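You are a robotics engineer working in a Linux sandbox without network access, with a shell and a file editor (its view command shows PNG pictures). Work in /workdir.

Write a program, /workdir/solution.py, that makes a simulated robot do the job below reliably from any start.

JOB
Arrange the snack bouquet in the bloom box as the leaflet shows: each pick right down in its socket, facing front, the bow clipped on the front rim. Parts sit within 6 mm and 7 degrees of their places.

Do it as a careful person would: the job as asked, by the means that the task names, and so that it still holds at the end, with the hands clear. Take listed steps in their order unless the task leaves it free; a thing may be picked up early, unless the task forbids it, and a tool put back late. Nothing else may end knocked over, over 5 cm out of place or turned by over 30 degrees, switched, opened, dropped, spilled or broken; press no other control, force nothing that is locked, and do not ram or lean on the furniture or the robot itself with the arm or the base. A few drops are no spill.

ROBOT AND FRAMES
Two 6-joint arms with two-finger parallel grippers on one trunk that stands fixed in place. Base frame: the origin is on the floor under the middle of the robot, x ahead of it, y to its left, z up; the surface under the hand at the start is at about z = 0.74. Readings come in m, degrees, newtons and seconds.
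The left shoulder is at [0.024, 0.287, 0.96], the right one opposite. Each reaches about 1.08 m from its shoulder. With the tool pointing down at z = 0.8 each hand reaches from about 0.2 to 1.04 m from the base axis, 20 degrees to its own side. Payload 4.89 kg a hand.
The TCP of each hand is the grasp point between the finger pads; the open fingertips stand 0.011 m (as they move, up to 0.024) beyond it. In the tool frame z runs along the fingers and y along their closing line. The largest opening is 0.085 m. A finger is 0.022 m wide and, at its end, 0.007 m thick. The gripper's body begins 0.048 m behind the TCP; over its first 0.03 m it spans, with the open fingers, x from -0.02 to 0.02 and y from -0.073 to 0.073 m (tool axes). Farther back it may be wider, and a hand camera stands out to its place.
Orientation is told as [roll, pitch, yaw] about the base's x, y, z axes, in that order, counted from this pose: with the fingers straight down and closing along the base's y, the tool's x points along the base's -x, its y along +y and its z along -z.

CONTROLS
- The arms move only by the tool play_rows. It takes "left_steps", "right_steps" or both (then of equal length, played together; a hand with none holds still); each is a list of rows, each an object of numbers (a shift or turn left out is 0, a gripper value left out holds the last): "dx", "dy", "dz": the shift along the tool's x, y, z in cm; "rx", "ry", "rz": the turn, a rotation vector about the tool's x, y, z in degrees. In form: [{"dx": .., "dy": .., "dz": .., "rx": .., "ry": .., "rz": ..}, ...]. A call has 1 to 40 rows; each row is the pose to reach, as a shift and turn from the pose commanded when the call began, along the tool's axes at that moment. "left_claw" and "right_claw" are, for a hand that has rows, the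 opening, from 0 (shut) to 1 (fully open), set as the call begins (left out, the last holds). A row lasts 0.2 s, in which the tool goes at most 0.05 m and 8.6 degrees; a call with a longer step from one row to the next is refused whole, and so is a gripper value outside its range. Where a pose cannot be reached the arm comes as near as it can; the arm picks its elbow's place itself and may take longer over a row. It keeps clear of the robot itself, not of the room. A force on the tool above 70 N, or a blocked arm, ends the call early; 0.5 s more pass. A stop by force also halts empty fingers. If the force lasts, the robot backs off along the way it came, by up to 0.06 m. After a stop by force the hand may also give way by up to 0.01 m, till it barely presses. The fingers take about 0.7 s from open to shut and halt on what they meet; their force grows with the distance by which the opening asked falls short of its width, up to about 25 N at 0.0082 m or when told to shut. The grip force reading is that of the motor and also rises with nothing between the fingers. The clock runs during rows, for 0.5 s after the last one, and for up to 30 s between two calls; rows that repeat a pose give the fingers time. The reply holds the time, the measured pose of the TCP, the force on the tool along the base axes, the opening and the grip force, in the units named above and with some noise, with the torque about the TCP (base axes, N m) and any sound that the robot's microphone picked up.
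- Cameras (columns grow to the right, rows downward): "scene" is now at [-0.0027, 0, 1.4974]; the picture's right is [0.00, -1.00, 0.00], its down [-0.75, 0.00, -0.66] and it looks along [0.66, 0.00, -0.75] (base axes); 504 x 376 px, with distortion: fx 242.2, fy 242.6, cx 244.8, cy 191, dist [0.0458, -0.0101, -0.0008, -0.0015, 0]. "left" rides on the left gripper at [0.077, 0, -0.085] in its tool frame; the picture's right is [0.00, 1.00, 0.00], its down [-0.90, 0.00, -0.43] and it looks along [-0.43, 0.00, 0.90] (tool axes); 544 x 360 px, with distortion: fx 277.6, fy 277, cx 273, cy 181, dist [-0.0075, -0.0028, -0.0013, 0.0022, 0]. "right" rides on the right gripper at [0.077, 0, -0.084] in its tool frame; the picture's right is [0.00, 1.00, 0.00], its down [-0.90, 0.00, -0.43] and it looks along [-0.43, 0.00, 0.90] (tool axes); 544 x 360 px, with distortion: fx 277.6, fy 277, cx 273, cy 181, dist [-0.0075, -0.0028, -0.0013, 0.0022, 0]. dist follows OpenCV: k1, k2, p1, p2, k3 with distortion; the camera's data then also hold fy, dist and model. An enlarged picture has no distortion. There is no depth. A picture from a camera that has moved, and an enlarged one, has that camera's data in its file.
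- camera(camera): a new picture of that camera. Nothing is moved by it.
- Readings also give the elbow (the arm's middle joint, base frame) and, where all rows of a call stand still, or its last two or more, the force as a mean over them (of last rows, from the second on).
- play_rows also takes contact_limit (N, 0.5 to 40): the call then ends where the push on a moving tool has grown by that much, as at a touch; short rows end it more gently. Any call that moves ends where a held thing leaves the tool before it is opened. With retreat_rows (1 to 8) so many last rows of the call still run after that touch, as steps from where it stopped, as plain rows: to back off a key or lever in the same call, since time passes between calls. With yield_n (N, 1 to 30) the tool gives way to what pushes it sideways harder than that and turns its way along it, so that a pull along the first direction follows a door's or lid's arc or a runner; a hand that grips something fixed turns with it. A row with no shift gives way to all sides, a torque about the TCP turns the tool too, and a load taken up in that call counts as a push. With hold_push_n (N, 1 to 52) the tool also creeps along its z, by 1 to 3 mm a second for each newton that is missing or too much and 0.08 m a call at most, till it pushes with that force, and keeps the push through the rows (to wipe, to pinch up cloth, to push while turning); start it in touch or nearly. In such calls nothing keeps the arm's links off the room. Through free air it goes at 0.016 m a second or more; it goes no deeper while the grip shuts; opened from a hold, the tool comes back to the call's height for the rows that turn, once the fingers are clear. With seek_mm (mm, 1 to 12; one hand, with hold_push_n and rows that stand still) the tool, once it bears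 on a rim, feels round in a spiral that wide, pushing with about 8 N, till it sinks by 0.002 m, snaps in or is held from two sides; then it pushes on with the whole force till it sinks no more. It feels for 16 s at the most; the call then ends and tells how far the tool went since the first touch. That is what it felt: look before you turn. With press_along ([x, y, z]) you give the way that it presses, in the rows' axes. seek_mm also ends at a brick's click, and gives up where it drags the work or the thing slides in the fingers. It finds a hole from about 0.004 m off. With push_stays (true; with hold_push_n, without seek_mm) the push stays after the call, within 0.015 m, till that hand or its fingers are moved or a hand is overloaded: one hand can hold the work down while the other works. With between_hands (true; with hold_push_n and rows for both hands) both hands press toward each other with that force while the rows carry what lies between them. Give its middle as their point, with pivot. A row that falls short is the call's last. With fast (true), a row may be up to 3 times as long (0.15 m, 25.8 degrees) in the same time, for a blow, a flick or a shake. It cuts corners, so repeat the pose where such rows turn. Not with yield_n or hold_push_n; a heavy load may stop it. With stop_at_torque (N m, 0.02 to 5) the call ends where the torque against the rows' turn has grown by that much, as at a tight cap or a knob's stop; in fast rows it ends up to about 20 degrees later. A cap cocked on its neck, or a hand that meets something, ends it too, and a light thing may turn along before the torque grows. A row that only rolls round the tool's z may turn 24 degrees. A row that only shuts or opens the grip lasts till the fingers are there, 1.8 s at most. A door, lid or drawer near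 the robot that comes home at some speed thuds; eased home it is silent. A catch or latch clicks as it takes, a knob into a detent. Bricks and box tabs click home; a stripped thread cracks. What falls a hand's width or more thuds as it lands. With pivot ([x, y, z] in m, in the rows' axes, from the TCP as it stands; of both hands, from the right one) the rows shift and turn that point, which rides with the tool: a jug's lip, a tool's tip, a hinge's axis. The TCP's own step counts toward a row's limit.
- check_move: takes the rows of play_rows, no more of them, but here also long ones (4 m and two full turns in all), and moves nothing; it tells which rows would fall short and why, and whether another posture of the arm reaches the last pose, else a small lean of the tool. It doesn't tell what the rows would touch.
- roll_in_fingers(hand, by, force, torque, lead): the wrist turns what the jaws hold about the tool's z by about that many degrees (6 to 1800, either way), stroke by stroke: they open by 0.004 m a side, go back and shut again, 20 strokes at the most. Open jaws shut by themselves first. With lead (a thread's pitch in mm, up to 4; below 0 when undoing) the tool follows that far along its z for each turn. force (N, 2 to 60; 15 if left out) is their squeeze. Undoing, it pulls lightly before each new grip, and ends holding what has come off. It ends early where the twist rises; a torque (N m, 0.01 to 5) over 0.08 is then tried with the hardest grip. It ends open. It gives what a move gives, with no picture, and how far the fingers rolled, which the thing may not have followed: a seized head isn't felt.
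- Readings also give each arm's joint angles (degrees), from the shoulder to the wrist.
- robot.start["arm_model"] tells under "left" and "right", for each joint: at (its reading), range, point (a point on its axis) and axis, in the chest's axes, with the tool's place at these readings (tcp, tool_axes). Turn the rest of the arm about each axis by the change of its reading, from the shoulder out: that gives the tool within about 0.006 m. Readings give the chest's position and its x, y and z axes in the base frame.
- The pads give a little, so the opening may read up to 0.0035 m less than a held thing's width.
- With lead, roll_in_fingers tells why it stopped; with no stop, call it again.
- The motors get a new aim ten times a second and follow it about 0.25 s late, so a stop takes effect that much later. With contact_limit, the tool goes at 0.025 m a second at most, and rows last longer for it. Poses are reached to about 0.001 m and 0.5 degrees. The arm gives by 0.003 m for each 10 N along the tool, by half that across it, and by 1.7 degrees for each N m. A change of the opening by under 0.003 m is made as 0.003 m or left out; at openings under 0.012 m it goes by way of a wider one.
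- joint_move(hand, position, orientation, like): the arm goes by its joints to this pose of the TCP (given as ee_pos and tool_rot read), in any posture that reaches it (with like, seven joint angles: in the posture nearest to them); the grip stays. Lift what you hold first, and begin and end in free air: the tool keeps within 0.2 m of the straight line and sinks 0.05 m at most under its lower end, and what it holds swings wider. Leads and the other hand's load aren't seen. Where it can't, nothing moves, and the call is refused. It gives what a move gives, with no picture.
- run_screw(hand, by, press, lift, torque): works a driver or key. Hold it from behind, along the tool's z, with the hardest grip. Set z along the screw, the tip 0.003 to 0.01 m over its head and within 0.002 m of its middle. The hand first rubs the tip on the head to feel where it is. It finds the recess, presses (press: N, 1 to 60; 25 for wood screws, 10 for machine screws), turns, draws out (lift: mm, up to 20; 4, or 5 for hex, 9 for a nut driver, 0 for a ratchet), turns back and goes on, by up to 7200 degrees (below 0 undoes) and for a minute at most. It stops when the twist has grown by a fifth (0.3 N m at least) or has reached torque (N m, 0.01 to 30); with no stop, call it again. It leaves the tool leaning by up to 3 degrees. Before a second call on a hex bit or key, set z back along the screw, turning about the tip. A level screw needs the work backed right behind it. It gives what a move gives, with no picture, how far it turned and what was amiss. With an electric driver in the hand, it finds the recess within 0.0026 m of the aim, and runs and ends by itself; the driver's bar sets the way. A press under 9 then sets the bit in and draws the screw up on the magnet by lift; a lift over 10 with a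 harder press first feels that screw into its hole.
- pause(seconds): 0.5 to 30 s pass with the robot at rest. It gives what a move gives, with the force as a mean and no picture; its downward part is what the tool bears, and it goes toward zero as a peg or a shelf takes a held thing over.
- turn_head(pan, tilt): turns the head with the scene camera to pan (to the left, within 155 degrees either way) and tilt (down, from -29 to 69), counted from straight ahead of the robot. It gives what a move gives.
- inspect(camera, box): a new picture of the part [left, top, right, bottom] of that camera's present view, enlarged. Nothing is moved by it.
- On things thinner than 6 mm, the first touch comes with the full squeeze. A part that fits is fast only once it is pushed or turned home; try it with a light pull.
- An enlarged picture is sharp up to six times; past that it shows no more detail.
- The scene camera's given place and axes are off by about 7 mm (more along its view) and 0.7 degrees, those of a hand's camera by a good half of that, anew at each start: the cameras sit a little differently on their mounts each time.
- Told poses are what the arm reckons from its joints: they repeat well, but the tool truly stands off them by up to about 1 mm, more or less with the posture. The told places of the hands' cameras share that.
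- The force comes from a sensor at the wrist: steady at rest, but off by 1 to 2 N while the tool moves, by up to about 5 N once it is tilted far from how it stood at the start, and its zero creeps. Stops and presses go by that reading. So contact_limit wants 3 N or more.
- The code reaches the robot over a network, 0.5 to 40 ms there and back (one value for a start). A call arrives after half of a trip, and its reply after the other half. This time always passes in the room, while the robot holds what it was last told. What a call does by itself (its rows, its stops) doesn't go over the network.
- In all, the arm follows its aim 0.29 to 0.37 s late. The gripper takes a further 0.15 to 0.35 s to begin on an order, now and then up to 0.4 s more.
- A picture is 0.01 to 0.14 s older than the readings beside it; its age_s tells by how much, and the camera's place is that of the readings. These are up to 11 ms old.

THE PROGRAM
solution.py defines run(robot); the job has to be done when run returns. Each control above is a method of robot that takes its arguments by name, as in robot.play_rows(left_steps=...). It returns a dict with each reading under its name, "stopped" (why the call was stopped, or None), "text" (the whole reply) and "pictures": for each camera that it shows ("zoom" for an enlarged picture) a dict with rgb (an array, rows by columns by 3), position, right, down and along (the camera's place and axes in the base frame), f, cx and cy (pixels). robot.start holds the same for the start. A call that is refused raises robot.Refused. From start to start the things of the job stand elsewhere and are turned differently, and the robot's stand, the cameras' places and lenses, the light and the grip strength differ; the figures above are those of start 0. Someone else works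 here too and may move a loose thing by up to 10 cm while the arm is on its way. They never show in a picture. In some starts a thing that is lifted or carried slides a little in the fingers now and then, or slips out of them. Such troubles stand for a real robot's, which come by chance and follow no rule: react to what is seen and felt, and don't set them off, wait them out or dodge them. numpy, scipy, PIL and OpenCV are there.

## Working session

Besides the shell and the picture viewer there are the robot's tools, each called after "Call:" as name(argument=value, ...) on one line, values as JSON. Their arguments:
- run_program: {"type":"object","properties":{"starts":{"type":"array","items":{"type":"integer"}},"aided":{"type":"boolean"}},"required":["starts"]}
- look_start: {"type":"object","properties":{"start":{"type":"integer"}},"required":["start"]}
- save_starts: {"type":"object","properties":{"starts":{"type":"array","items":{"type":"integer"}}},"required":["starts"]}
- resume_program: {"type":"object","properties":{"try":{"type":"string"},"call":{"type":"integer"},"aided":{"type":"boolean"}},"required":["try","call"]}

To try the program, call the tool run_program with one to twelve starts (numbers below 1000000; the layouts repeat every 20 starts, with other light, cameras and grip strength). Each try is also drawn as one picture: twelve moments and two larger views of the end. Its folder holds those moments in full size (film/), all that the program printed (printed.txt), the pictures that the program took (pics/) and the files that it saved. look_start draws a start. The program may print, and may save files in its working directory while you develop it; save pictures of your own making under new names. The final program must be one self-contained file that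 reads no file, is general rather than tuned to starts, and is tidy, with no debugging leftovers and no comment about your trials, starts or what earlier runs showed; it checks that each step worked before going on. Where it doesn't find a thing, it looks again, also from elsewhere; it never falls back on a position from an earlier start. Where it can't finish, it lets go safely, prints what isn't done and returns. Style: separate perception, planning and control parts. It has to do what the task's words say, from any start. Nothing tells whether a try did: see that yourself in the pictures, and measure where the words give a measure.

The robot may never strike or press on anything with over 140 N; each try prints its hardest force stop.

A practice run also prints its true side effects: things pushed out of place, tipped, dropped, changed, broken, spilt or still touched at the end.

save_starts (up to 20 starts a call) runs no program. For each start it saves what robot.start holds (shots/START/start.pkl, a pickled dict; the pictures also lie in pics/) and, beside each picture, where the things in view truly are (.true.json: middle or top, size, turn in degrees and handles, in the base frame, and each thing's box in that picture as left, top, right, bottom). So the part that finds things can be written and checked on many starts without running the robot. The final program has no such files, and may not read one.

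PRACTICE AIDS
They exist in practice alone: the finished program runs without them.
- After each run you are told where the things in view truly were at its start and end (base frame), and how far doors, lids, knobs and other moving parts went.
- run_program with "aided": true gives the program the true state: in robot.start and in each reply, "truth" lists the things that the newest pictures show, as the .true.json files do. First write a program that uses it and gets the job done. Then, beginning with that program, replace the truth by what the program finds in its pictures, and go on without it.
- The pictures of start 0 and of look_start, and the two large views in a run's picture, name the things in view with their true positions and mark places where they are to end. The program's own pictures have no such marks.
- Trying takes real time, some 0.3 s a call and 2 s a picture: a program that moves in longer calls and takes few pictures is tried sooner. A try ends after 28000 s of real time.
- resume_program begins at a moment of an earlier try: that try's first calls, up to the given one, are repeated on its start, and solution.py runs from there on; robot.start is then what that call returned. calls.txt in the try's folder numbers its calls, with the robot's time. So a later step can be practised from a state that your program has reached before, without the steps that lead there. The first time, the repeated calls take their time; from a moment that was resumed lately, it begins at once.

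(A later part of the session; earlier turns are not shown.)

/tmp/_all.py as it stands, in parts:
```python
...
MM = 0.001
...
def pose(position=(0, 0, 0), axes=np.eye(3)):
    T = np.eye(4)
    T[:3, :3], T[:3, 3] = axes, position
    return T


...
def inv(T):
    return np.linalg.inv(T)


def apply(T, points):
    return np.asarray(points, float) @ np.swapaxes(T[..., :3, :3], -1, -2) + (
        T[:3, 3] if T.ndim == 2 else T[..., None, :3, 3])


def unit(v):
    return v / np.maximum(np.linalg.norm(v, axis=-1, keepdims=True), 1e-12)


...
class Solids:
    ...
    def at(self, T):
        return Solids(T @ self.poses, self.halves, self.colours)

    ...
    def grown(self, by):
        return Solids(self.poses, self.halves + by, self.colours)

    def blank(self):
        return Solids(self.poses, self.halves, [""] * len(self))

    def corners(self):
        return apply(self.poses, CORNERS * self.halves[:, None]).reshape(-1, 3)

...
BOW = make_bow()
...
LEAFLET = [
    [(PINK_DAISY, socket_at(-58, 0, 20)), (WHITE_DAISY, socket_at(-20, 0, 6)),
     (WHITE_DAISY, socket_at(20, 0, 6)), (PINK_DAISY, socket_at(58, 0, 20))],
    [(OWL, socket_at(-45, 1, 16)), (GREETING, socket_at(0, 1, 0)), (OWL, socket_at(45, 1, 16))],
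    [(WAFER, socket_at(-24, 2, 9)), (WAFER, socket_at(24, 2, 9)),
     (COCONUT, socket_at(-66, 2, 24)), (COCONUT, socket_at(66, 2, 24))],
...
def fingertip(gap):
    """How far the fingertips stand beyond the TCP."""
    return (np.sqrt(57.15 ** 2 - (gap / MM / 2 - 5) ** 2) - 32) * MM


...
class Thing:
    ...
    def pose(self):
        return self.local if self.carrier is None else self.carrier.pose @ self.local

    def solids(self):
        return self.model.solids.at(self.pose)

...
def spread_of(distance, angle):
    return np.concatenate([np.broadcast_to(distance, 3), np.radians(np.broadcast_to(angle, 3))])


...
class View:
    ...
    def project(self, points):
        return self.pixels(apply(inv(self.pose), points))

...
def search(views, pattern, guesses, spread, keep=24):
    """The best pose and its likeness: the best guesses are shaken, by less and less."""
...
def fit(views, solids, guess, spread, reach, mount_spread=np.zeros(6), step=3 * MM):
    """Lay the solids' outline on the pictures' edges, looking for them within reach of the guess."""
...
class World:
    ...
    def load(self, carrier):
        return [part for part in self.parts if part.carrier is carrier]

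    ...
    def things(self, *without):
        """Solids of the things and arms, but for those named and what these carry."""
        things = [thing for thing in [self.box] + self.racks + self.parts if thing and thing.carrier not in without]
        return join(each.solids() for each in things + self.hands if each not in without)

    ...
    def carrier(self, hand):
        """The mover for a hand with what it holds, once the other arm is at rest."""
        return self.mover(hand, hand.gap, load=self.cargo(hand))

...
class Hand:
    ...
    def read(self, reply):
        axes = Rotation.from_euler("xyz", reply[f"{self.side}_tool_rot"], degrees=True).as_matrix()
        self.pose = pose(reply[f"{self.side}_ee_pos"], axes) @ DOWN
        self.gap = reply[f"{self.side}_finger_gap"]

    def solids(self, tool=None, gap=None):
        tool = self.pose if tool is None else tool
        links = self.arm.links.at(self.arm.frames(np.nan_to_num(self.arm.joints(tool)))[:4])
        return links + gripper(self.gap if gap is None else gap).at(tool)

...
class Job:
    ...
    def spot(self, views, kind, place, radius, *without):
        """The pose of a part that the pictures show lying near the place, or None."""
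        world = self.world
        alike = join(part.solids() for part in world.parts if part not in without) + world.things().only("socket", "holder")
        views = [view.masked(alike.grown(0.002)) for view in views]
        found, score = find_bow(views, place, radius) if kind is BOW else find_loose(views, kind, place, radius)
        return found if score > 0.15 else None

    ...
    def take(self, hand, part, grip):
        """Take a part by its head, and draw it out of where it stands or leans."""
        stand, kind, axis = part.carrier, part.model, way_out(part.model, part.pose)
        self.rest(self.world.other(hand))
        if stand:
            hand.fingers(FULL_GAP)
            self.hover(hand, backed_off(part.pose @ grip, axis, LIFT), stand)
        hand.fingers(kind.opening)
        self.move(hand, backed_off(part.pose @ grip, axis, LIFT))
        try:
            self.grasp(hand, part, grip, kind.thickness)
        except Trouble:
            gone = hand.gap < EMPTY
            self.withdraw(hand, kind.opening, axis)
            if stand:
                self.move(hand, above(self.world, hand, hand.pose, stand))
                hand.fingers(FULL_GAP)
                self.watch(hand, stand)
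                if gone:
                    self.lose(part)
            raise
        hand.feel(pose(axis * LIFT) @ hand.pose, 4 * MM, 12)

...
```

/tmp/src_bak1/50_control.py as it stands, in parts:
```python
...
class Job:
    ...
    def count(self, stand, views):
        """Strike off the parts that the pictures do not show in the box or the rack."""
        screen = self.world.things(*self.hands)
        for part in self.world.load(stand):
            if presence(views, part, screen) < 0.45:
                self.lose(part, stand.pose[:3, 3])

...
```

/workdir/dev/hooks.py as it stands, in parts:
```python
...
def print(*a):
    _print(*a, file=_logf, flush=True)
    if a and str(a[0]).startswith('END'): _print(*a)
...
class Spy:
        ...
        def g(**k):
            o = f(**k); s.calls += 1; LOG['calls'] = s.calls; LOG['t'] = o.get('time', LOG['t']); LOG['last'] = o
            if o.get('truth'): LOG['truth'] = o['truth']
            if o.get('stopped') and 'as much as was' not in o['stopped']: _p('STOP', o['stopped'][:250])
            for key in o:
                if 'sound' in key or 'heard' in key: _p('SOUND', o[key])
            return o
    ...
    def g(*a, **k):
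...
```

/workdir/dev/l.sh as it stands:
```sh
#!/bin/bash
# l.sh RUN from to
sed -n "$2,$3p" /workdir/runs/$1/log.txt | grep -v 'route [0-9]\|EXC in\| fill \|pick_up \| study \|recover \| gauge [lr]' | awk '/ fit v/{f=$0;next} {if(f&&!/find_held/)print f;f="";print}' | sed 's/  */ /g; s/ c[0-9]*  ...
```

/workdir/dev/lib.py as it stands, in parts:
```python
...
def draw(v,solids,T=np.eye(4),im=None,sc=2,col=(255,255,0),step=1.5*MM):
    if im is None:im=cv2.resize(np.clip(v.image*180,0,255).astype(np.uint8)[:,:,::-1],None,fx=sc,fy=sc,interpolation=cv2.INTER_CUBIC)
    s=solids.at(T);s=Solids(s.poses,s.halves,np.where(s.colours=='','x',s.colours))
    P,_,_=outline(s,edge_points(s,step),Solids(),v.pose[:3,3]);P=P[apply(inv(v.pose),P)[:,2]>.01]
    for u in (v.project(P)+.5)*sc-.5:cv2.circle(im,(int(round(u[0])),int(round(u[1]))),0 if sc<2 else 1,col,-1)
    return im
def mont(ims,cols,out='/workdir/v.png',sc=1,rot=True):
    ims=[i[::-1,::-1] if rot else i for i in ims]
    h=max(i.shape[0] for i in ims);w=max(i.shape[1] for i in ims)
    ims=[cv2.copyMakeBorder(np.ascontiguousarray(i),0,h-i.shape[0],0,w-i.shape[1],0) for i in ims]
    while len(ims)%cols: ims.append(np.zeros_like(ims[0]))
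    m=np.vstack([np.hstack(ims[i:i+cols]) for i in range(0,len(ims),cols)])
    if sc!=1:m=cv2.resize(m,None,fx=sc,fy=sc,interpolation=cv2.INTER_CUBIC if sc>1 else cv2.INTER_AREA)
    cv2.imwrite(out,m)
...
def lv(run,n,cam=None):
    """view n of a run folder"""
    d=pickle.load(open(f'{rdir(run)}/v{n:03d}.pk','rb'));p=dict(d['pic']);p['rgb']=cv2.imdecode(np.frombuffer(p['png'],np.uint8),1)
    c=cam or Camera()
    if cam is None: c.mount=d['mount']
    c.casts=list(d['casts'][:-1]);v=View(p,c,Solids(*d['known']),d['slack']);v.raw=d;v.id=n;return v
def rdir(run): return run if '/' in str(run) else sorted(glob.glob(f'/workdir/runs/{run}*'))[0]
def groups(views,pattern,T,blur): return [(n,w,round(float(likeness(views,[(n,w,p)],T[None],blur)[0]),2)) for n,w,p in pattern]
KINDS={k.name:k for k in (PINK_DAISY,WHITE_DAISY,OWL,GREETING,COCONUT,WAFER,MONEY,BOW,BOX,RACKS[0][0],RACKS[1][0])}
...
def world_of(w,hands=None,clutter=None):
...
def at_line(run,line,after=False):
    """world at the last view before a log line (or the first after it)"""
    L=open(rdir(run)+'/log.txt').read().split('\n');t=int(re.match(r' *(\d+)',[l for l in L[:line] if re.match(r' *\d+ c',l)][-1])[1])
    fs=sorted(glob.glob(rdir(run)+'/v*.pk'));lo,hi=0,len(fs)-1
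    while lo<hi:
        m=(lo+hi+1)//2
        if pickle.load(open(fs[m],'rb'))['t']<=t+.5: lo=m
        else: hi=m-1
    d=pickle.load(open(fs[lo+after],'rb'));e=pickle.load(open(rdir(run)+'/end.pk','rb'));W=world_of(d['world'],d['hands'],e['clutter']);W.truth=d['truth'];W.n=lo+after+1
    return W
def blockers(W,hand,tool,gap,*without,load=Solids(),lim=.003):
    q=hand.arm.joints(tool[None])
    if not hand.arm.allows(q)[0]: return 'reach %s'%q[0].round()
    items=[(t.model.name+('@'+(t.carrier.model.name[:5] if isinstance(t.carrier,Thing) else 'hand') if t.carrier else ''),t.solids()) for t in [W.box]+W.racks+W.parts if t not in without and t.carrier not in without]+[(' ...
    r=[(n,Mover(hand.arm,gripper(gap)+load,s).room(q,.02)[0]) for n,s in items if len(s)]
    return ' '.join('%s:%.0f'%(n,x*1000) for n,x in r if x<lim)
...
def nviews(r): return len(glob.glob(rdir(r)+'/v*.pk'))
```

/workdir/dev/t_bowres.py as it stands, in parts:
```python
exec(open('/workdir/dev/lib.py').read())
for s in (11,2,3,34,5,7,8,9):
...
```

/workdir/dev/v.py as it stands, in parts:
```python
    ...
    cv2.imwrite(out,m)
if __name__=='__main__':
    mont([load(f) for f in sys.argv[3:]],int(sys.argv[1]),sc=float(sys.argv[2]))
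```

```bash
cd /workdir && cat > dev/t_study.py <<'EOF'
exec(open('/workdir/dev/lib.py').read())
def studies(pat):
    for r in sorted(glob.glob('/workdir/runs/'+pat)):
        L=open(r+'/log.txt').read().split('\n')
        for i,l in enumerate(L):
            m=re.search(r'find_loose v(\d+)-(\d+) (.*) ->',l)
            if m and ' fit v' in L[i+1]:
                nxt=[x for x in L[i+2:i+14] if 'closed' in x or 'Trouble:' in x][:1]
                yield r,int(m[1]),int(m[2]),KINDS[m[3]],(re.sub(r'.*closed \w+ ([\d.]{3,4}).*',r'\1',nxt[0])[-14:] if nxt else '')
def true_of(V,kind,T):
    C=kind.solids.corners();mid=apply(T,(C.min(0)+C.max(0))/2)
    ts=[t for v in V for t in v.raw['truth'] or [] if t['name'].startswith(kind.name)]
    t=min(ts,key=lambda t:np.linalg.norm(mid-t['centre']));return t,(mid-t['centre'])*1000
if __name__=='__main__':
  seen=[]
  for r,a,b,kind,res in list(studies(sys.argv[3]))[int(sys.argv[1])::int(sys.argv[2])]:
    if seen.count((r,kind))>1: continue
    seen.append((r,kind))
    V=[lv(r,k) for k in range(a,b+1)];d=V[-1].raw;W=world_of(d['world'],d['hands']);c=V[0].pose[:3,3]
    p=min([p for p in W.parts if p.model is kind and not p.carrier],key=lambda p:np.linalg.norm(V[0].project(p.pose[:3,3])-V[0].centre))
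    class J: world=W
    mid=apply(p.pose,np.vstack([kind.foot,kind.head])).mean(0);g=Job.spot(J,V,kind,mid,.08,p)
    if g is None: print(r,a,'none');continue
    F=fit(V,kind.solids+W.things(p,*W.hands).grown(-.001).at(inv(g)).blank(),g,spread_of(0.003,(4,4,3)),.003,step=MM)
    t,e=true_of(V,kind,F.pose)
    print(r[-2:],a,d['cam'][0],kind.name[:7],'z%.0f'%(t['centre'][2]*1000),'tilt',t.get('tilt'),'| s',true_of(V,kind,g)[1].round(),'%.0f'%np.degrees(np.arccos(g[2,2])),'| f',e.round(),'%.0f'%np.degrees(np.arccos(F.pose[2,2])),'sh %.2f'%F.share,'up%.1f'%-F.pose[2,1],'vt',[int(np.degrees(np.arccos(unit(v.pose[:3,3]-mid)[2]))) for v in V],res,flush=True)
EOF
(python3 dev/t_study.py 0 2 '025*' > /tmp/a.txt & python3 dev/t_study.py 1 4 '025*' > /tmp/b.txt; wait); cat /tmp/a.txt
```

```text
10 42 r white d z748 tilt 90 | s [-1. -2.  1.] 97 | f [-2. -2.  3.] 94 sh 0.73 up-0.9 vt [19, 19, 19] 4.0
10 76 r pink da z748 tilt 90 | s [-1.  0. -0.] 90 | f [-0. -1.  3.] 90 sh 0.79 up-1.0 vt [19, 20, 19] 4.0
10 115 r owl z742 tilt 90 | s [1. 1. 0.] 89 | f [ 1. -1.  6.] 90 sh 0.97 up-1.0 vt [19, 19, 19] 0.0
10 123 r owl z742 tilt 90 | s [ 1.  1. -1.] 89 | f [ 1. -1.  5.] 90 sh 0.97 up-1.0 vt [19, 20, 19] 0.0
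12 116 l coconut z761 tilt 90 | s [ 0.  1. -1.] 88 | f [-0.  1. -2.] 90 sh 0.97 up-1.0 vt [19, 19, 19] 37.8
13 60 r pink da z748 tilt 90 | s [-0. -1. -1.] 88 | f [ 2. -1.  4.] 89 sh 0.82 up-0.9 vt [20, 20, 20] 3.8
17 79 r owl z786 tilt 68 | s [ 6.  0. -2.] 68 | f [ 8. -1. -2.] 69 sh 0.80 up-0.9 vt [19, 19, 19] 8.0
17 95 r owl z742 tilt 90 | s [ 1. -2.  3.] 89 | f [ 1. -2.  4.] 90 sh 0.72 up0.5 vt [20, 19, 19] where it lies.
18 56 r white d z748 tilt 90 | s [ 3.  3. -1.] 92 | f [2. 2. 3.] 90 sh 0.80 up-1.0 vt [20, 20, 20] 3.5
18 68 r white d z748 tilt 90 | s [-0.  2.  1.] 91 | f [-1. -0.  5.] 89 sh 0.84 up-1.0 vt [20, 20, 20] 0.0
18 171 r wafer z747 tilt 90 | s [-2. -1. -5.] 95 | f [ 0. -2.  1.] 90 sh 0.88 up-0.9 vt [20, 20, 20] 64.4
18 219 l money z771 tilt 76 | s [1. 1. 2.] 75 | f [1. 1. 3.] 76 sh 0.98 up-0.8 vt [20, 21, 20] 1.2
18 241 l money z764 tilt 79 | s [2. 1. 0.] 80 | f [1. 0. 3.] 79 sh 0.92 up-0.8 vt [20, 20, 20] 0.0
19 43 l white d z748 tilt 90 | s [-2.  0. -0.] 96 | f [-4.  1.  3.] 91 sh 0.73 up-0.9 vt [20, 20, 20] 4.0
t2 40 r white d z748 tilt 90 | s [-0. -2. -3.] 89 | f [-0. -2.  3.] 89 sh 0.86 up-1.0 vt [20, 20, 20] 4.6
t2 77 r pink da z762 tilt 90 | s [ 1. -1. -3.] 86 | f [ 2. -0.  2.] 89 sh 0.83 up-1.0 vt [20, 20, 20] 4.6
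t2 144 r owl z742 tilt 90 | s [-1. -1.  1.] 90 | f [-0. -1.  4.] 89 sh 0.88 up-1.0 vt [20, 20, 20] 8.0
t2 185 l coconut z761 tilt 100 | s [-0. -0.  1.] 100 | f [-0.  0. -1.] 100 sh 0.83 up-1.0 vt [50, 21, 20] 8.0
t2 230 l money z750 tilt 90 | s [ 0. -0.  0.] 89 | f [-0. -1.  2.] 90 sh 0.97 up-1.0 vt [21, 21, 21] 8.4
t4 63 l white d z748 tilt 90 | s [-1.  3. -1.] 89 | f [-0.  1.  6.] 90 sh 0.78 up-1.0 vt [20, 20, 20] 0.0
t4 71 l white d z748 tilt 90 | s [-2.  1.  0.] 88 | f [-2. -0.  5.] 90 sh 0.80 up-1.0 vt [20, 20, 20] 0.0
t4 170 r owl z749 tilt 85 | s [-0. -0.  3.] 81 | f [-1. -0.  2.] 84 sh 0.92 up0.8 vt [19, 19, 19] where it lies.
t4 176 r owl z749 tilt 85 | s [-1. -0.  2.] 81 | f [-1. -0.  0.] 84 sh 0.90 up0.8 vt [19, 19, 19] where it lies.
t6 60 r pink da z748 tilt 90 | s [-1. -1.  4.] 90 | f [ 0. -0.  2.] 90 sh 1.00 up1.0 vt [19, 19, 19] 4.10
t6 86 r pink da z748 tilt 90 | s [-1.  1.  3.] 88 | f [-0.  1.  1.] 90 sh 1.00 up1.0 vt [19, 19, 19] 4.10
t6 149 r coconut z747 tilt 90 | s [-2. -1.  2.] 89 | f [-0. -0. -2.] 91 sh 0.98 up-1.0 vt [19, 19, 19] 37.6
t7 36 r pink da z762 tilt 90 | s [ 1. -0. -1.] 87 | f [ 1. -2.  5.] 88 sh 0.86 up-0.9 vt [20, 20, 20] 4.0
t7 74 r pink da z748 tilt 90 | s [1. 1. 2.] 90 | f [0. 0. 1.] 90 sh 0.99 up1.0 vt [19, 19, 20] 4.0
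t7 104 r owl z824 tilt 13 | s [-0. -0.  1.] 14 | f [-0. -0.  4.] 13 sh 0.92 up-0.2 vt [20, 19, 20] 4.3
t7 149 r greetin z810 tilt 87 | s [  14. -723.   25.] 138 | f [  15. -723.   21.] 138 sh 0.12 up-0.6 vt [20, 20, 19]  where it lay.
t7 164 r greetin z810 tilt 87 | s [  25. -815.   15.] 137 | f [  23. -815.   13.] 139 sh 0.28 up-0.7 vt [20, 20, 20]  where it lay.
```

```bash
cd /workdir && python3 - <<'EOF'
exec(open('/workdir/dev/lib.py').read())
def raw(r,k): return np.clip(lv(r,k).image*180,0,255).astype(np.uint8)[:,:,::-1]
mont([raw('025_start4',170),raw('025_start4',171),raw('025_start17',95),raw('025_start17',96),raw('025_start2',185),raw('025_start7',33)],3,sc=.6)
EOF
dev/l.sh 025_start17 221 290 | head -40; dev/l.sh 025_start7 219 340
```

```text
 902 DROP owl <[ 736. -5. 1030.] -50>
 904 SOUND thud
Trouble: injected drop.
 906 closed left 0.0 31.2 [-0.5, 0.1, 0.8]
 906 lose owl
 906 hunt owl
 929 find_loose v89-91 owl -> (<[687. -99. 725.] 85> 0.281) 
 944 find_loose v92-94 owl -> (<[688. -95. 738.] -61> 0.220) 
 944 fit v92-94 -> Fit([686.3 -93.48 741.77] -63.0 sh 0.96 n 118) 
 962 find_loose v95-97 owl -> (<[686. -92. 739.] -57> 0.381) 
 962 fit v95-97 -> Fit([685.85 -92.55 741.61] -63.8 sh 0.75 n 85) 
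 962 plan_rescue owl -> 
Trouble: no way to pick up the owl where it lies.
 980 find_loose v98-100 owl -> (<[686. -92. 739.] -58> 0.378) 
 980 fit v98-100 -> Fit([685.53 -92.58 741.51] -63.4 sh 0.75 n 96) 
 980 plan_rescue owl -> 
Trouble: no way to pick up the owl where it lies.
 998 find_loose v101-103 owl -> (<[682. -98. 728.] 89> 0.313) 
 998 fit v101-103 -> Fit([682.93 -99.39 726.58] 89.5 sh 0.35 n 89) 
 1015 find_loose v104-106 owl -> (<[687. -94. 740.] -62> 0.224) 
 1015 fit v104-106 -> Fit([686.35 -93.34 742.19] -63.4 sh 0.99 n 124) 
 1034 find_loose v107-109 owl -> (<[682. -98. 727.] 86> 0.320) 
 1034 fit v107-109 -> Fit([683.14 -99.02 727.34] 84.3 sh 0.39 n 98) 
 1034 lose owl
Trouble: the owl is not where it lay.
 1034 hunt owl
 1052 find_loose v110-112 owl -> (<[686. -96. 728.] 82> 0.265) 
 1070 find_loose v113-115 owl -> (<[687. -94. 744.] -63> 0.322) 
 1070 fit v113-115 -> Fit([686.35 -93.17 742.02] -63.1 sh 0.98 n 123) 
 1087 find_loose v116-118 owl -> (<[687. -94. 740.] -62> 0.314) 
 1087 fit v116-118 -> Fit([686.27 -93.11 742.09] -63.0 sh 0.98 n 123) 
 1087 plan_rescue owl -> (right <[ -9. -21. 31.] 67> 0.008 0.015) 
 1087 pinch owl right
 1098 presence v119-119 owl -> 0.993 
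 1103 touch, left [ 0.32 -0.21 1.24] F [0.5, -1.0, -0.2] gap 0.0152
 1106 closed right 8.0 38.8 [0.8, -1.2, -0.2]
 1111 hand_over right owl
 1129 find_held v120-122 owl -> <[ 556. -114. 814.] 11> 
 1129 gauge moved [0.27 1.68 0.84] [ -0.17 0.86 -24.83] gap 8.0
 1151 closed left 1.2 31.6 [-1.2, -0.9, 0.8]
Trouble: stopped in row 10 (right hand): the held thing left the tool; the commanded pose is now the measured one.
 933 closed right 0.0 27.2 [-0.7, 0.5, -1.1]
 933 lose owl
 949 presence v98-100 owl -> 0.089 
 949 find_standing v98-100 owl -> 
 949 hunt owl
 963 find_loose v101-103 owl -> (<[ 614. -222. 755.] -103> 0.260) 
 980 find_loose v104-106 owl -> (<[ 614. -221. 754.] -100> 0.345) 
 980 fit v104-106 -> Fit([ 612.45 -221.41 758.07] -96.7 sh 0.90 n 238) 
 980 take right owl
 994 closed right 4.3 34.5 [-1.1, 0.8, 0.0]
 997 set_in right owl
 998 STOP stopped in row 1 (right hand): the held thing left the tool; the commanded pose is now the measured one
Trouble: stopped in row 1 (right hand): the held thing left the tool; the commanded pose is now the measured one.
 999 closed right 3.6 33.5 [-0.8, 1.1, -0.5]
 999 set_in right owl
 1015 find_held v107-109 owl -> <[413. 18. 795.] -31> 
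 1015 gauge moved [-32.82 2.82 -4.43] [ 0.61 13.96 -1.55] gap 3.2
 1030 fit v111-111 -> Fit([624.61 85.13 740. ] -76.3 sh 0.80 n 242) 
 1036 force [-0.5 0. -1.1]
 1043 force [-0.7 -0.1 1. ]
 1048 touch, left [ 2.08 -0.08 11.66] F [-1.5, 0.0, 1.1] gap 0.0019
 1050 touch, left [ 1.63 0.27 11.51] F [-0.4, 0.3, 1.2] gap 0.0019
 1056 take right greeting
 1061 fit v112-112 -> Fit([ 566.04 -190.62 740. ] -101.9 sh 0.29 n 57) 
Trouble: the flower rack is not where it was.
 1061 find_again flower rack
 1061 park left
 1061 park right
 1067 find_stand v113-113 flower rack -> (<[ 591. -207. 740.] -102> 0.610) 
 1078 find_stand v114-116 flower rack -> (<[ 569. -194. 740.] -100> 0.651) 
 1078 fit v114-116 -> Fit([ 569.85 -191.59 740. ] -102.1 sh 0.93 n 698) 
 1078 take right greeting
 1083 fit v117-117 -> Fit([ 570.23 -191.46 740. ] -102.0 sh 0.88 n 173) 
 1094 closed right 0.0 24.5 [-1.4, 1.4, -0.6]
 1103 fit v118-118 -> Fit([ 570.04 -191.46 740. ] -102.0 sh 0.88 n 174) 
 1103 lose greeting
Trouble: the fingers did not close on the greeting.
 1103 take right owl
 1106 fit v119-119 -> Fit([ 570.36 -191.39 740. ] -102.0 sh 0.85 n 203) 
 1118 closed right 1.2 26.6 [-0.9, 1.1, -0.9]
 1121 set_in right owl
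 1143 find_held v120-122 owl -> <[442. 72. 803.] -30> 
 1143 gauge moved [-0.03 1.61 2.81] [0.21 0.03 0.14] gap 1.2
 1156 fit v124-124 -> Fit([624.23 85.66 740. ] -76.4 sh 0.69 n 241) 
 1163 force [-1.4 1.8 -0.9]
 1170 force [-0.3 -1.1 4.4]
 1175 touch, left [ 1.52 -0.59 11.82] F [-0.9, 0.8, 1.7] gap 0.0012
 1178 touch, left [ 1.2 -0.21 11.65] F [-0.2, 0.4, 0.7] gap 0.0012
 1183 hunt greeting
 1202 find_loose v125-127 greeting -> (<[ 651. -388. 874.] -8> 0.016) 
 1223 find_loose v128-130 greeting -> (<[ 595. -544. 878.] -45> 0.218) 
 1239 find_loose v131-133 greeting -> (<[ 581. -633. 889.] 100> 0.184) 
 1239 fit v131-133 -> Fit([ 580.95 -632.29 886.09] 100.8 sh 0.12 n 13) 
 1254 find_loose v134-136 greeting -> (<[ 628. -685. 873.] -2> 0.149) 
 1254 lose greeting
Trouble: the greeting is not where it lay.
 1254 hunt greeting
 1271 find_loose v137-139 greeting -> (<[ 609. -719. 835.] 67> 0.151) 
 1286 find_loose v140-142 greeting -> (<[ 627. -690. 781.] 39> 0.117) 
 1286 lose greeting
Trouble: the greeting is not where it lay.
 1286 hunt greeting
 1305 find_loose v143-145 greeting -> (<[ 605. -693. 803.] 120> 0.106) 
 1328 find_loose v146-148 greeting -> (<[ 597. -546. 876.] -44> 0.229) 
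 1344 find_loose v149-151 greeting -> (<[ 580. -633. 879.] 114> 0.184) 
 1344 fit v149-151 -> Fit([ 576.75 -631.61 875.73] 136.6 sh 0.31 n 35) 
 1360 find_loose v152-154 greeting -> (<[ 627. -685. 870.] -3> 0.140) 
 1360 lose greeting
Trouble: the greeting is not where it lay.
```

View /workdir/v.png

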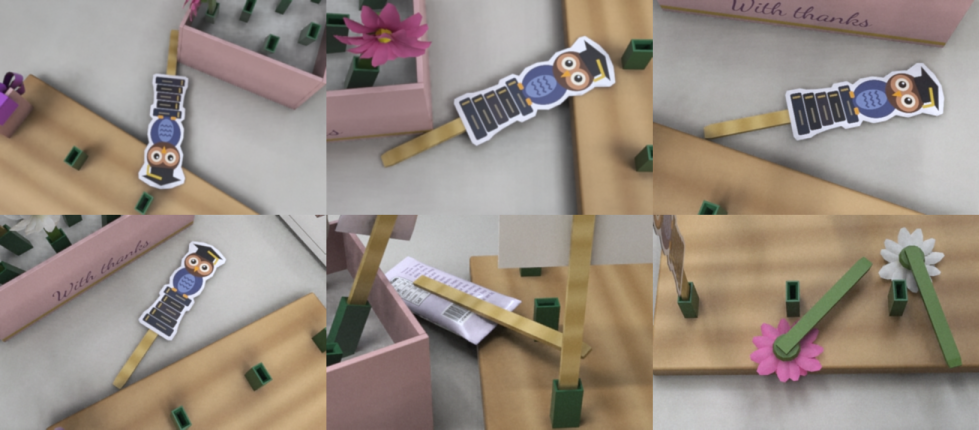

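```bash
cd /workdir && for x in "025_start4 660 720" "025_start7 600 640" "025_start18 360 410"; do dev/l.sh $x | grep 'fit v\|Trouble\|set_in' | head -9; echo; done; dev/l.sh 025_start13 432 520 | grep -v park | head -60
```

```text
 2482 set_in right bow
 2511 fit v248-248 -> Fit([744.41 80.17 740. ] -84.3 sh 0.00 n 0) 
Trouble: the bloom box is not where it was.
 2532 fit v250-252 -> Fit([745.44 80.01 740. ] -84.2 sh 0.73 n 472) 
 2532 set_in right bow
 2566 fit v257-257 -> Fit([744.53 80.29 740. ] -84.3 sh 0.00 n 0) 
Trouble: the bloom box is not where it was.
 2587 fit v259-261 -> Fit([745.44 80.11 740. ] -84.2 sh 0.72 n 464) 
 2587 set_in right bow

 2583 fit v350-350 -> Fit([623.55 85.3 740. ] -76.7 sh 1.00 n 12) 
Trouble: the bloom box is not where it was.
 2607 fit v352-354 -> Fit([623.99 84.41 740. ] -76.4 sh 0.76 n 706) 
 2607 set_in left coconut
 2638 fit v358-358 -> Fit([623.99 84.41 740. ] -76.4 sh 0.00 n 0) 
Trouble: the bloom box is not where it was.

 1424 fit v136-136 -> Fit([584.93 -65.69 740. ] -88.4 sh 1.00 n 10) 
Trouble: the bloom box is not where it was.
 1448 fit v138-140 -> Fit([584.66 -67.21 740. ] -88.2 sh 0.86 n 887) 
 1448 set_in left wafer
 1477 fit v144-144 -> Fit([584.61 -65.92 740. ] -88.5 sh 1.00 n 10) 
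Trouble: the bloom box is not where it was.
 1500 fit v146-148 -> Fit([584.58 -67.29 740. ] -88.2 sh 0.87 n 902) 
 1500 set_in left wafer

 1856 find_held v159-161 bow -> <[ 545. -280. 800.] -90> 
 1856 gauge moved [ 0.61 0.35 -0.24] [ 1.67 -0.54 -0.07] gap 56.300000000000004
 1878 fit v163-163 -> Fit([644.48 -98.48 740. ] 106.8 sh 0.90 n 38) 
 1885 force [ 4.2 1.5 -2. ]
 1891 force [ 4.5 -0.3 13.1]
 1894 force [ 6.5 -1.1 3.2]
 1897 force [ 6. -0.9 -0.5]
 1900 force [ 3.4 1.7 -2.1]
 1903 force [ 4.1 1.2 -4.2]
 1914 press_home bow
 1914 plan_press bow -> (left <[ 5. -71. 91.] -0>) 
 1921 fit v164-164 -> Fit([643.36 -97.95 740. ] 106.6 sh 0.79 n 57) 
 1923 STOP stopped in row 3 (left hand): the held thing left the tool; the commanded pose is now the measured one
Trouble: stopped in row 3 (left hand): the held thing left the tool; the commanded pose is now the measured one.
 1923 press_home bow
 1923 plan_press bow -> (left <[ 5. -71. 91.] -0>) 
 1927 fit v165-165 -> Fit([640.84 -95.87 740. ] 107.7 sh 0.61 n 45) 
 1929 closed left 0.0 18.7 [1.0, -0.4, -1.6]
 1929 route None 0.15 0.0s [-2.86 -4.4 ]
 1929 route None 0.1 0.0s [-2.86 -4.4 ]
 1931 route None 0.1 0.0s [-2.86 -4.4 ]
 1931 route None 0.05 0.0s [-2.86 -4.4 ]
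 1931 route None 0.0 0.0s [-2.86 -4.4 ]
Trouble: no free way for the left hand.
 1931 press_home bow
 1931 plan_press bow -> (left <[ 5. -71. 91.] -0>) 
 1935 fit v166-166 -> Fit([639.78 -96.7 740. ] 107.3 sh 0.43 n 31) 
 1937 closed left 0.0 20.0 [1.0, -1.6, -1.5]
 1937 route None 0.15 0.0s [ 7.3 -4.4]
 1937 route None 0.1 0.0s [ 7.3 -4.4]
 1939 route None 0.1 0.0s [ 7.3 -4.4]
 1939 route None 0.05 0.0s [ 7.3 -4.4]
 1939 route None 0.0 0.0s [ 7.3 -4.4]
Trouble: no free way for the left hand.
 1939 press_home bow
 1939 plan_press bow -> (left <[ 5. -71. 91.] -0>) 
 1943 fit v167-167 -> Fit([639.92 -96.59 740. ] 107.2 sh 0.39 n 29) 
Trouble: the bloom box is not where it was.
 1943 find_again bloom box
 1951 find_stand v168-168 bloom box -> (<[635. -94. 740.] 112> 0.001) 
 1964 find_stand v169-171 bloom box -> (<[638. -95. 740.] 110> 0.039) 
 1964 fit v169-171 -> Fit([636.87 -96.67 740. ] 109.8 sh 0.72 n 410) 
 1964 press_home bow
 1964 plan_press bow -> (left <[ 5. -71. 91.] -0>) 
 1978 fit v172-172 -> Fit([637.38 -96.63 740. ] 109.5 sh 0.74 n 71) 
 1981 closed left 0.0 20.4 [1.7, -0.7, -1.5]
 1981 route None 0.15 0.0s [26.61 -4.4 ]
 1981 route None 0.1 0.0s [26.61 -4.4 ]
 1983 route None 0.1 0.0s [26.61 -4.4 ]
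 1983 route None 0.05 0.0s [26.61 -4.4 ]
 1983 route None 0.0 0.0s [26.61 -4.4 ]
Trouble: no free way for the left hand.
 1983 press_home bow
 1983 plan_press bow -> (left <[ 5. -71. 91.] -0>) 
 1986 fit v173-173 -> Fit([637.33 -96.78 740. ] 109.5 sh 0.76 n 74) 
 1989 closed left 0.0 19.8 [1.6, -0.6, -1.9]
 1989 route None 0.15 0.0s [28. -4.4]
 1989 route None 0.1 0.0s [28. -4.4]
 1990 route None 0.1 0.0s [28. -4.4]
 1990 route None 0.05 0.0s [28. -4.4]
```

```bash
cd /workdir && dev/l.sh 025_start6 111 215 | grep -v 'find_loose\|hunt\|lose\|presence' | head -48; echo; dev/l.sh 025_start17 479 600 | grep -v 'park\|force'
```

```text
Trouble: stopped in row 4 (left hand): the held thing left the tool; the commanded pose is now the measured one.
 562 fit v60-62 -> Fit([ 516.21 -198.48 743.14] -11.1 sh 1.00 n 165) 
 562 plan_rescue pink daisy -> (right <[ -4. -19. 26.] 75> 0.008 0.022) 
 562 pinch pink daisy right
 579 touch, left [ 0.18 -0.12 1.9 ] F [1.0, 0.7, 1.2] gap 0.0219
 586 hand_over right pink daisy
 605 find_held v64-66 pink daisy -> 
Trouble: the pink daisy is not to be seen in the hand.
 607 hand_over right pink daisy
 625 find_held v67-69 pink daisy -> 
Trouble: the pink daisy is not to be seen in the hand.
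 627 lay_down right pink daisy
 680 fit v73-75 -> Fit([ 511. -249.23 741.46] 0.5 sh 0.99 n 161) 
 680 plan_rescue pink daisy -> (right <[ 5. -21. 32.] 102> 0.008 0.022) 
 680 pinch pink daisy right
 696 touch, left [-0.22 0.32 1.42] F [0.7, 0.7, 0.5] gap 0.0219
 704 hand_over right pink daisy
 720 find_held v77-79 pink daisy -> 
Trouble: the pink daisy is not to be seen in the hand.
 722 hand_over right pink daisy
 735 find_held v80-82 pink daisy -> 
Trouble: the pink daisy is not to be seen in the hand.
 737 lay_down right pink daisy
 794 fit v86-88 -> Fit([ 473.54 -111.1 742.87] -150.4 sh 1.00 n 166) 
 794 plan_rescue pink daisy -> (right <[ 3. -21. 26.] 112> 0.008 0.022) 
 794 pinch pink daisy right
 812 hand_over right pink daisy
 826 find_held v90-92 pink daisy -> <[ 446. -192. 869.] -24> 
 826 gauge moved [1.56 1.51 0.4 ] [-0.62 0.33 13.04] gap 4.1000000000000005
 854 set_in left pink daisy
 866 find_held v93-95 pink daisy -> <[ 513. -146. 800.] -58> 
 866 gauge moved [ 5.55 0.67 -1.35] [ 0.56 -5.34 1.57] gap 7.7
 881 fit v97-97 -> Fit([653.72 -35.83 740. ] -16.7 sh 0.84 n 240) 
 888 force [-0.3 0.5 0.6]
 895 force [1.6 1.1 5.1]
 901 touch, left [2.28 0.16 8.47] F [0.9, 0.7, 1.8] gap 0.0077
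 906 audit 

 1890 DROP bow <[ 612. -133. 837.] -52>
Trouble: injected drop.
 1894 closed right 0.0 31.1 [0.8, -0.3, 0.4]
 1894 lose bow
 1894 hunt bow
 1911 find_bow v183-185 -> (<[584. -76. 753.] 20> 0.452) 
 1927 find_bow v186-188 -> (<[583. -75. 756.] -161> 0.632) 
 1927 fit v186-188 -> Fit([584.4 -75.19 753.87] -162.8 sh 0.47 n 164) 
 1942 find_bow v189-191 -> (<[584. -75. 756.] -163> 0.618) 
 1942 fit v189-191 -> Fit([584.02 -75.64 754.52] -162.3 sh 0.50 n 162) 
 1942 plan_rescue bow -> (left <[ 1. 22. -6.] 88> 0.018 0.032) 
 1942 pinch bow left
 1962 presence v192-192 bow -> 1.000 
 1970 closed left 18.0 38.4 [-0.3, 0.5, 1.1]
 1974 hand_over left bow
 1996 closed right 56.4 37.9 [-1.2, -2.6, 3.3]
 2010 set_in right bow
 2028 find_held v193-195 bow -> <[ 548. -247. 841.] 65> 
 2028 gauge moved [ 0.41 -2.95 1.08] [ 8.85 -4.97 6.03] gap 56.4
 2046 fit v197-197 -> Fit([713.71 46.97 740. ] 6.3 sh 0.95 n 55) 
 2050 touch, left [-3.34 0.22 0.6 ] F [0.1, -0.3, 0.1] gap 0.0564
 2082 press_home bow
 2082 plan_press bow -> (right <[ -0. -79. 86.] 180>) 
 2089 fit v198-198 -> Fit([712.34 48.34 740. ] 5.9 sh 0.32 n 38) 
Trouble: the bloom box is not where it was.
 2089 find_again bloom box
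 2095 find_stand v199-199 bloom box -> (<[736. 48. 740.] 4> 0.019) 
 2113 find_stand v200-202 bloom box -> (<[711. 54. 740.] 6> 0.034) 
 2113 fit v200-202 -> Fit([712.66 55.17 740. ] 5.7 sh 0.79 n 378) 
 2113 press_home bow
 2113 plan_press bow -> (right <[ -0. -79. 86.] 180>) 
 2126 fit v203-203 -> Fit([711.71 53.79 740. ] 5.2 sh 0.92 n 108) 
 2129 closed right 0.0 23.6 [1.5, -0.5, 4.6]
 2144 lose bow
 2144 hunt bow
 2164 find_bow v204-206 -> (<[749. -51. 752.] 162> 0.405) 
Trouble: the bow did not go home.
 2184 find_bow v207-209 -> (<[749. -53. 757.] -22> 0.643) 
 2184 fit v207-209 -> Fit([748.83 -52.8 753.45] -21.3 sh 0.52 n 169) 
 2204 find_bow v210-212 -> (<[749. -53. 755.] -22> 0.630) 
 2204 fit v210-212 -> Fit([749.1 -52.81 752.38] -21.3 sh 0.54 n 162) 
 2204 plan_rescue bow -> (right <[-2. 22. -2.] -85> 0.018 0.032) 
 2204 pinch bow right
 2215 presence v213-213 bow -> 1.000 
 2222 closed right 18.4 38.6 [-0.1, -1.0, 1.0]
 2226 hand_over right bow
 2253 closed left 56.4 38.2 [1.6, 1.3, 0.4]
 2262 set_in left bow
 2276 find_held v214-216 bow -> <[ 507. -104. 842.] -118> 
 2276 gauge moved [ 0.03 -1.94 1.01] [ 0.83 -0.97 2.08] gap 56.4
 2294 fit v218-218 -> Fit([712.41 55.9 740. ] 5.2 sh 0.93 n 39) 
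 2298 touch, left [-0.72 0.67 1.38] F [0.0, 0.1, 0.3] gap 0.0564
 2331 press_home bow
 2331 plan_press bow -> (right <[ -0. -79. 86.] 180>) 
 2349 fit v219-219 -> Fit([711.91 57.11 740. ] 4.6 sh 0.89 n 107) 
 2352 closed right 0.0 29.6 [1.0, -0.6, 4.2]
 2360 touch, left [ 0.28 -23.27 12.8 ] F [0.2, -2.2, 6.7] gap 0.0
 2364 touch, left [ 0.51 -19.34 11.06] F [1.0, -2.5, 7.7] gap 0.0
 2367 audit 
 2392 fit v220-223 -> Fit([712.73 58.67 740. ] 5.1 sh 0.87 n 543) 
 2392 presence v220-223 bow -> 0.961 
 2392 finish 
END [] cpu 96
```

```bash
cd /workdir && cat > /tmp/t3.py <<'EOF'
exec(open('/workdir/dev/lib.py').read())
seat=LEAFLET[-1][0][1]
for r in sorted(glob.glob('runs/025*')):
    L=open(r+'/log.txt').read()
    for m in re.finditer(r'find_held v\d+-(\d+) bow -> <',L):
        n=int(m[1])+2
        if n>nviews(r): continue
        d=lv(r,n).raw;e=pickle.load(open(r+'/end.pk','rb'));W=world_of(d['world'],d['hands'],e['clutter']);ps=[p for p in W.parts if p.model is BOW and isinstance(p.carrier,H)]
        if not ps or d['cam']!=ps[0].carrier.side: continue
        p=ps[0];h=p.carrier;g=inv(p.local)
        print(r[-2:],n,h.side,'z',g[:3,2],'x',g[:3,0],'tip',apply(g,(0,0,fingertip(.056)))*1000,[blockers(W,h,W.box.pose@seat@T@g,.056,p,lim=.006) for T in (BOW.way_in[1],np.eye(4))],'TOUCH' if 'touch' in L[m.end():].split('force')[0] else '')
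ims=[]
for a in (64,77):
  V=[lv('025_start6',k) for k in range(a,a+3)];d=V[-1].raw;W=world_of(d['world'],d['hands']);h=W.hands[1];p=W.load(h)[0]
  ims+=[draw(v,p.model.solids,p.pose,sc=1) for v in V]
mont(ims,3,sc=.7)
EOF
python3 /tmp/t3.py
```

```text
10 210 right z [ 0.01  0.22 -0.97] x [ 0.01 -0.97 -0.22] tip [ -0.23 -14.83 -21.68] ['bloom box:2 white daisy@bloom:4 white daisy@bloom:5', 'bloom box:2 white daisy@bloom:5 white daisy@bloom:5'] 
12 159 right z [ 0.    0.22 -0.97] x [-0.01 -0.97 -0.22] tip [ -0.88 -15.11 -21.25] ['bloom box:2 white daisy@bloom:5 white daisy@bloom:5', 'bloom box:2 white daisy@bloom:5'] 
13 163 left z [-0.1   0.45 -0.89] x [-0.05 -0.9  -0.44] tip [ -1.5  -14.56 -22.85] ['bloom box:2', 'bloom box:3'] 
17 197 right z [-0.07  0.1  -0.99] x [-0.11 -0.99 -0.09] tip [ -4.39 -14.93 -20.25] ['bloom box:3 white daisy@bloom:-4 white daisy@bloom:3 greeting@bloom:3', 'bloom box:-1 white daisy@bloom:-4 pink daisy@bloom:3 white daisy@bloom:3 greeting@bloom:2'] TOUCH
17 218 left z [-0.1   0.35 -0.93] x [-0.08 -0.94 -0.34] tip [ -2.28 -12.56 -23.  ] ['bloom box:1 white daisy@bloom:5', 'bloom box:-1 money@bloom:1'] TOUCH
19 163 left z [ 0.    0.22 -0.98] x [-0.01 -0.98 -0.22] tip [ -0.57 -16.72 -20.11] ['bloom box:4', 'bloom box:4'] 
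t4 248 right z [ 0.05  0.22 -0.97] x [ 0.03 -0.97 -0.22] tip [  6.94 -16.07 -22.94] ['bloom box:3 white daisy@bloom:5', 'bloom box:3'] 
t4 257 right z [ 0.05  0.23 -0.97] x [ 0.07 -0.97 -0.23] tip [  2.63 -16.07 -22.38] ['bloom box:2 white daisy@bloom:5', 'bloom box:2 white daisy@bloom:5'] 
t4 266 right z [ 0.03  0.24 -0.97] x [ 0.08 -0.97 -0.23] tip [  2.19 -15.7  -22.57] ['bloom box:2 white daisy@bloom:4', 'bloom box:1 white daisy@bloom:4'] 
t4 275 right z [ 0.04  0.24 -0.97] x [ 0.1  -0.97 -0.24] tip [  1.72 -15.61 -21.51] ['bloom box:3 white daisy@bloom:3', 'bloom box:0 white daisy@bloom:4'] 
t4 284 right z [ 0.03  0.24 -0.97] x [ 0.09 -0.97 -0.24] tip [  1.66 -15.35 -22.04] ['bloom box:2 white daisy@bloom:3', 'bloom box:0 white daisy@bloom:4'] 
t4 293 right z [ 0.04  0.25 -0.97] x [ 0.11 -0.96 -0.24] tip [  1.76 -15.9  -21.88] ['bloom box:3 white daisy@bloom:4', 'bloom box:0 white daisy@bloom:4'] 
t6 192 right z [ 0.01  0.23 -0.97] x [ 0.04 -0.97 -0.23] tip [  1.39 -15.23 -21.64] ['bloom box:2 white daisy@bloom:4', 'bloom box:2 white daisy@bloom:5'] TOUCH
```

View /workdir/v.png

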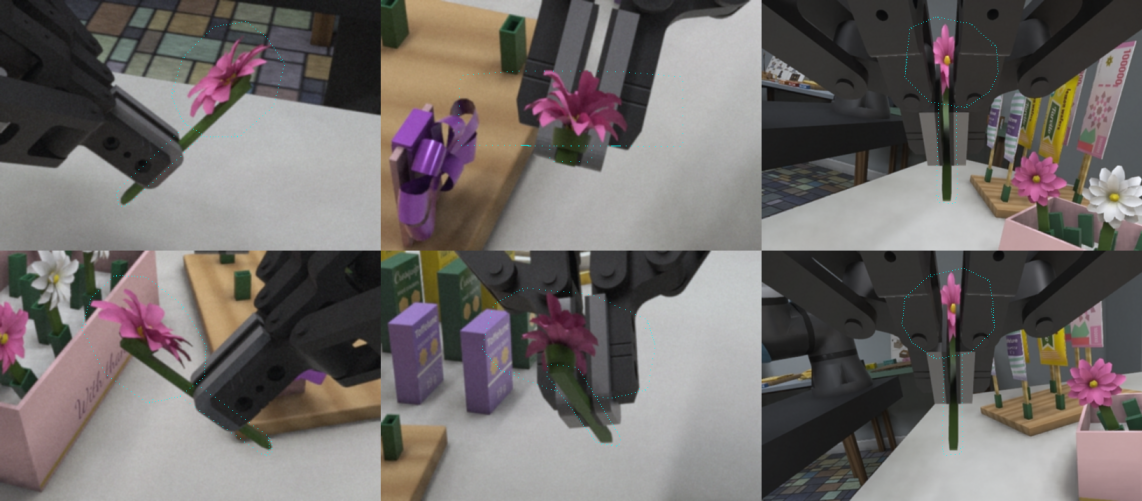

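```bash
cd /workdir && dev/l.sh 025_start18 203 212; echo; dev/l.sh 025_start18 610 826 | grep -v 'hunt\|lose\|park\|find_stand\|find_again\|STOP\|presence' | cut -c1-100; echo; dev/l.sh 025_start2 160 176 | tail -6;  dev/l.sh 025_start2 240 253 | tail -6
```

```text
 827 fit v88-88 -> Fit([ 626.59 -332.48 740. ] -90.0 sh 0.87 n 161) 
 839 closed right 7.0 41.9 [2.5, -1.7, 0.9]
 842 set_in right pink daisy
Trouble: the left hand did not get where it was sent.
 860 closed right 7.0 41.9 [0.5, -2.7, 0.1]

Trouble: stopped in row 15 (left hand): the held thing left the tool; the commanded pose is now the 
 2139 find_loose v208-210 money -> (<[465. -34. 741.] 158> 0.625) 
 2162 find_loose v211-213 money -> (<[465. -34. 741.] 157> 0.667) 
 2162 fit v211-213 -> Fit([465.33 -33.44 744.76] 157.6 sh 0.94 n 244) 
 2162 take left money
 2177 touch, left [16.54 1.17 18.77] F [-1.0, 2.5, 3.9] gap 0.0335
Trouble: the fingers met something on their way to the money.
 2182 take left money
 2192 fit v214-214 -> Fit([607.73 161.09 740. ] -87.3 sh 0.07 n 14) 
Trouble: the snack rack is not where it was.
 2214 fit v216-218 -> Fit([606.9 146.04 740. ] -85.6 sh 0.77 n 540) 
 2231 find_loose v219-221 money -> (<[460. -31. 743.] 156> 0.664) 
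 2231 fit v219-221 -> Fit([459.67 -31.75 745.56] 156.1 sh 0.98 n 261) 
 2231 take left money
 2254 set_in left money
 2271 find_held v222-224 money -> <[440. -71. 840.] -150> 
 2271 gauge moved [-0.8 2.41 0.71] [ 0.57 0.34 -0.42] gap 1.2
 2283 fit v225-225 -> Fit([584.59 -67.31 740. ] -88.2 sh 0.00 n 0) 
Trouble: the bloom box is not where it was.
 2305 fit v227-229 -> Fit([584.46 -67.38 740. ] -88.2 sh 0.83 n 437) 
 2305 set_in left money
 2305 route None 0.15 0.0s [ 30. -68.59]
 2305 route None 0.1 0.0s [ 30. -68.59]
 2315 SOUND thud, thud
Trouble: stopped in row 11 (left hand): the held thing left the tool; the commanded pose is now the 
 2335 find_loose v230-232 money -> (<[416. -70. 745.] 147> 0.557) 
 2358 find_loose v233-235 money -> (<[417. -67. 744.] 150> 0.667) 
 2358 fit v233-235 -> Fit([417.26 -67.3 745.59] 149.9 sh 0.96 n 255) 
 2358 plan_rescue money -> (left <[10. 16. 32.] -158> 0.008 0.022) 
 2358 pinch money left
 2380 take left money
 2388 fit v237-237 -> Fit([608.83 145.68 740. ] -85.8 sh 0.86 n 169) 
Trouble: stopped in row 11 (left hand): the held thing left the tool; the commanded pose is now the 
 2434 find_loose v241-243 money -> (<[422. -70. 742.] 151> 0.668) 
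 2434 fit v241-243 -> Fit([421.76 -70.09 745.6 ] 150.8 sh 0.91 n 241) 
 2434 plan_rescue money -> (left <[10. 16. 14.] -141> 0.008 0.022) 
 2434 pinch money left
 2459 take left money
 2468 fit v245-245 -> Fit([606.19 146.85 740. ] -86.7 sh 0.79 n 137) 
 2483 set_in left money
 2490 DROP money <[ 510. -166. 973.] -111>
 2492 SOUND thud
Trouble: injected drop.
 2517 find_loose v246-248 money -> (<[ 508. -165. 743.] -112> 0.615) 
 2539 find_loose v249-251 money -> (<[427. -73. 743.] 153> 0.667) 
 2539 fit v249-251 -> Fit([426.62 -72.85 745.02] 152.8 sh 0.92 n 238) 
 2539 plan_rescue money -> (left <[10. 17. 44.] -152> 0.008 0.022) 
 2539 pinch money left
 2558 hand_over left money
 2586 find_held v253-255 money -> <[385. -78. 804.] 86> 
 2586 gauge moved [ 0.9 2.16 -0.29] [-0.86 0.16 59.51] gap 2.7
 2616 set_in right money
 2634 find_held v256-258 money -> <[436. -25. 839.] -62> 
 2634 gauge moved [-9.32 1.27 -0.22] [ 0. 1.37 -2.17] gap 1.2
 2648 fit v260-260 -> Fit([584.65 -67.6 740. ] -88.1 sh 0.67 n 153) 
 2655 force [-0.5 -0.5 1.1]
 2659 touch, left [ 1.2 -0.02 12.91] F [-0.3, -0.6, 4.0] gap 0.0012
Trouble: the money did not go into its seat.
 2665 set_in right money
 2685 find_held v261-263 money -> <[442. 32. 802.] -30> 
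 2685 gauge moved [ 3.18 -0.47 1.41] [-0.08 -0.54 0.31] gap 1.2
 2698 fit v265-265 -> Fit([584.42 -67.59 740. ] -88.1 sh 0.70 n 167) 
 2704 force [ 0. -0.5 0.8]
 2712 force [-0.4 0.3 3.3]
 2717 touch, left [0.59 0.07 9.61] F [-0.3, -0.6, 3.0] gap 0.0012
 2722 take left money
 2734 fit v266-266 -> Fit([606.36 146.96 740. ] -86.7 sh 0.82 n 176) 
 2749 set_in left money
 2764 find_held v267-269 money -> <[ 442. -175. 842.] -149> 
 2764 gauge moved [-0.57 0.04 2.46] [-0.19 0.28 0.68] gap 1.2
 2771 route None 0.15 0.4s [30. 24.]
 2780 fit v271-271 -> Fit([585.31 -67. 740. ] -88.6 sh 0.73 n 81) 
 2787 force [0.5 1. 0.5]
 2789 touch, left [ 5.31 0.82 17.05] F [0.1, 0.6, 2.0] gap 0.0012
Trouble: the money did not go into its seat.
 2794 set_in left money
 2794 route None 0.15 0.3s [16.18 30. ]
 2801 SOUND thud
Trouble: stopped in row 13 (left hand): the held thing left the tool; the commanded pose is now the 

 760 closed right 4.6 19.7 [-0.2, -0.6, 0.5]
 764 hand_over right pink daisy
 787 find_held v81-83 pink daisy -> <[ 440. -206. 877.] -175> 
 787 gauge moved [-0.04 0.26 -0.85] [ 1.71 -0.21 10.63] gap 4.6
Trouble: the pink daisy has slid too far in the fingers.
 789 closed right 4.6 19.8 [-0.3, -1.4, -0.6]
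 1040 closed right 4.6 19.9 [-1.0, -1.7, -0.6]
 1040 hand_over right pink daisy
 1052 find_held v102-104 pink daisy -> <[ 473. -184. 864.] -149> 
 1052 gauge moved [-5.89 2.11 2.48] [ 0.38 4.64 -3.11] gap 4.6
Trouble: the pink daisy has slid too far in the fingers.
 1054 closed right 4.6 20.0 [-1.3, -1.6, 0.5]
```

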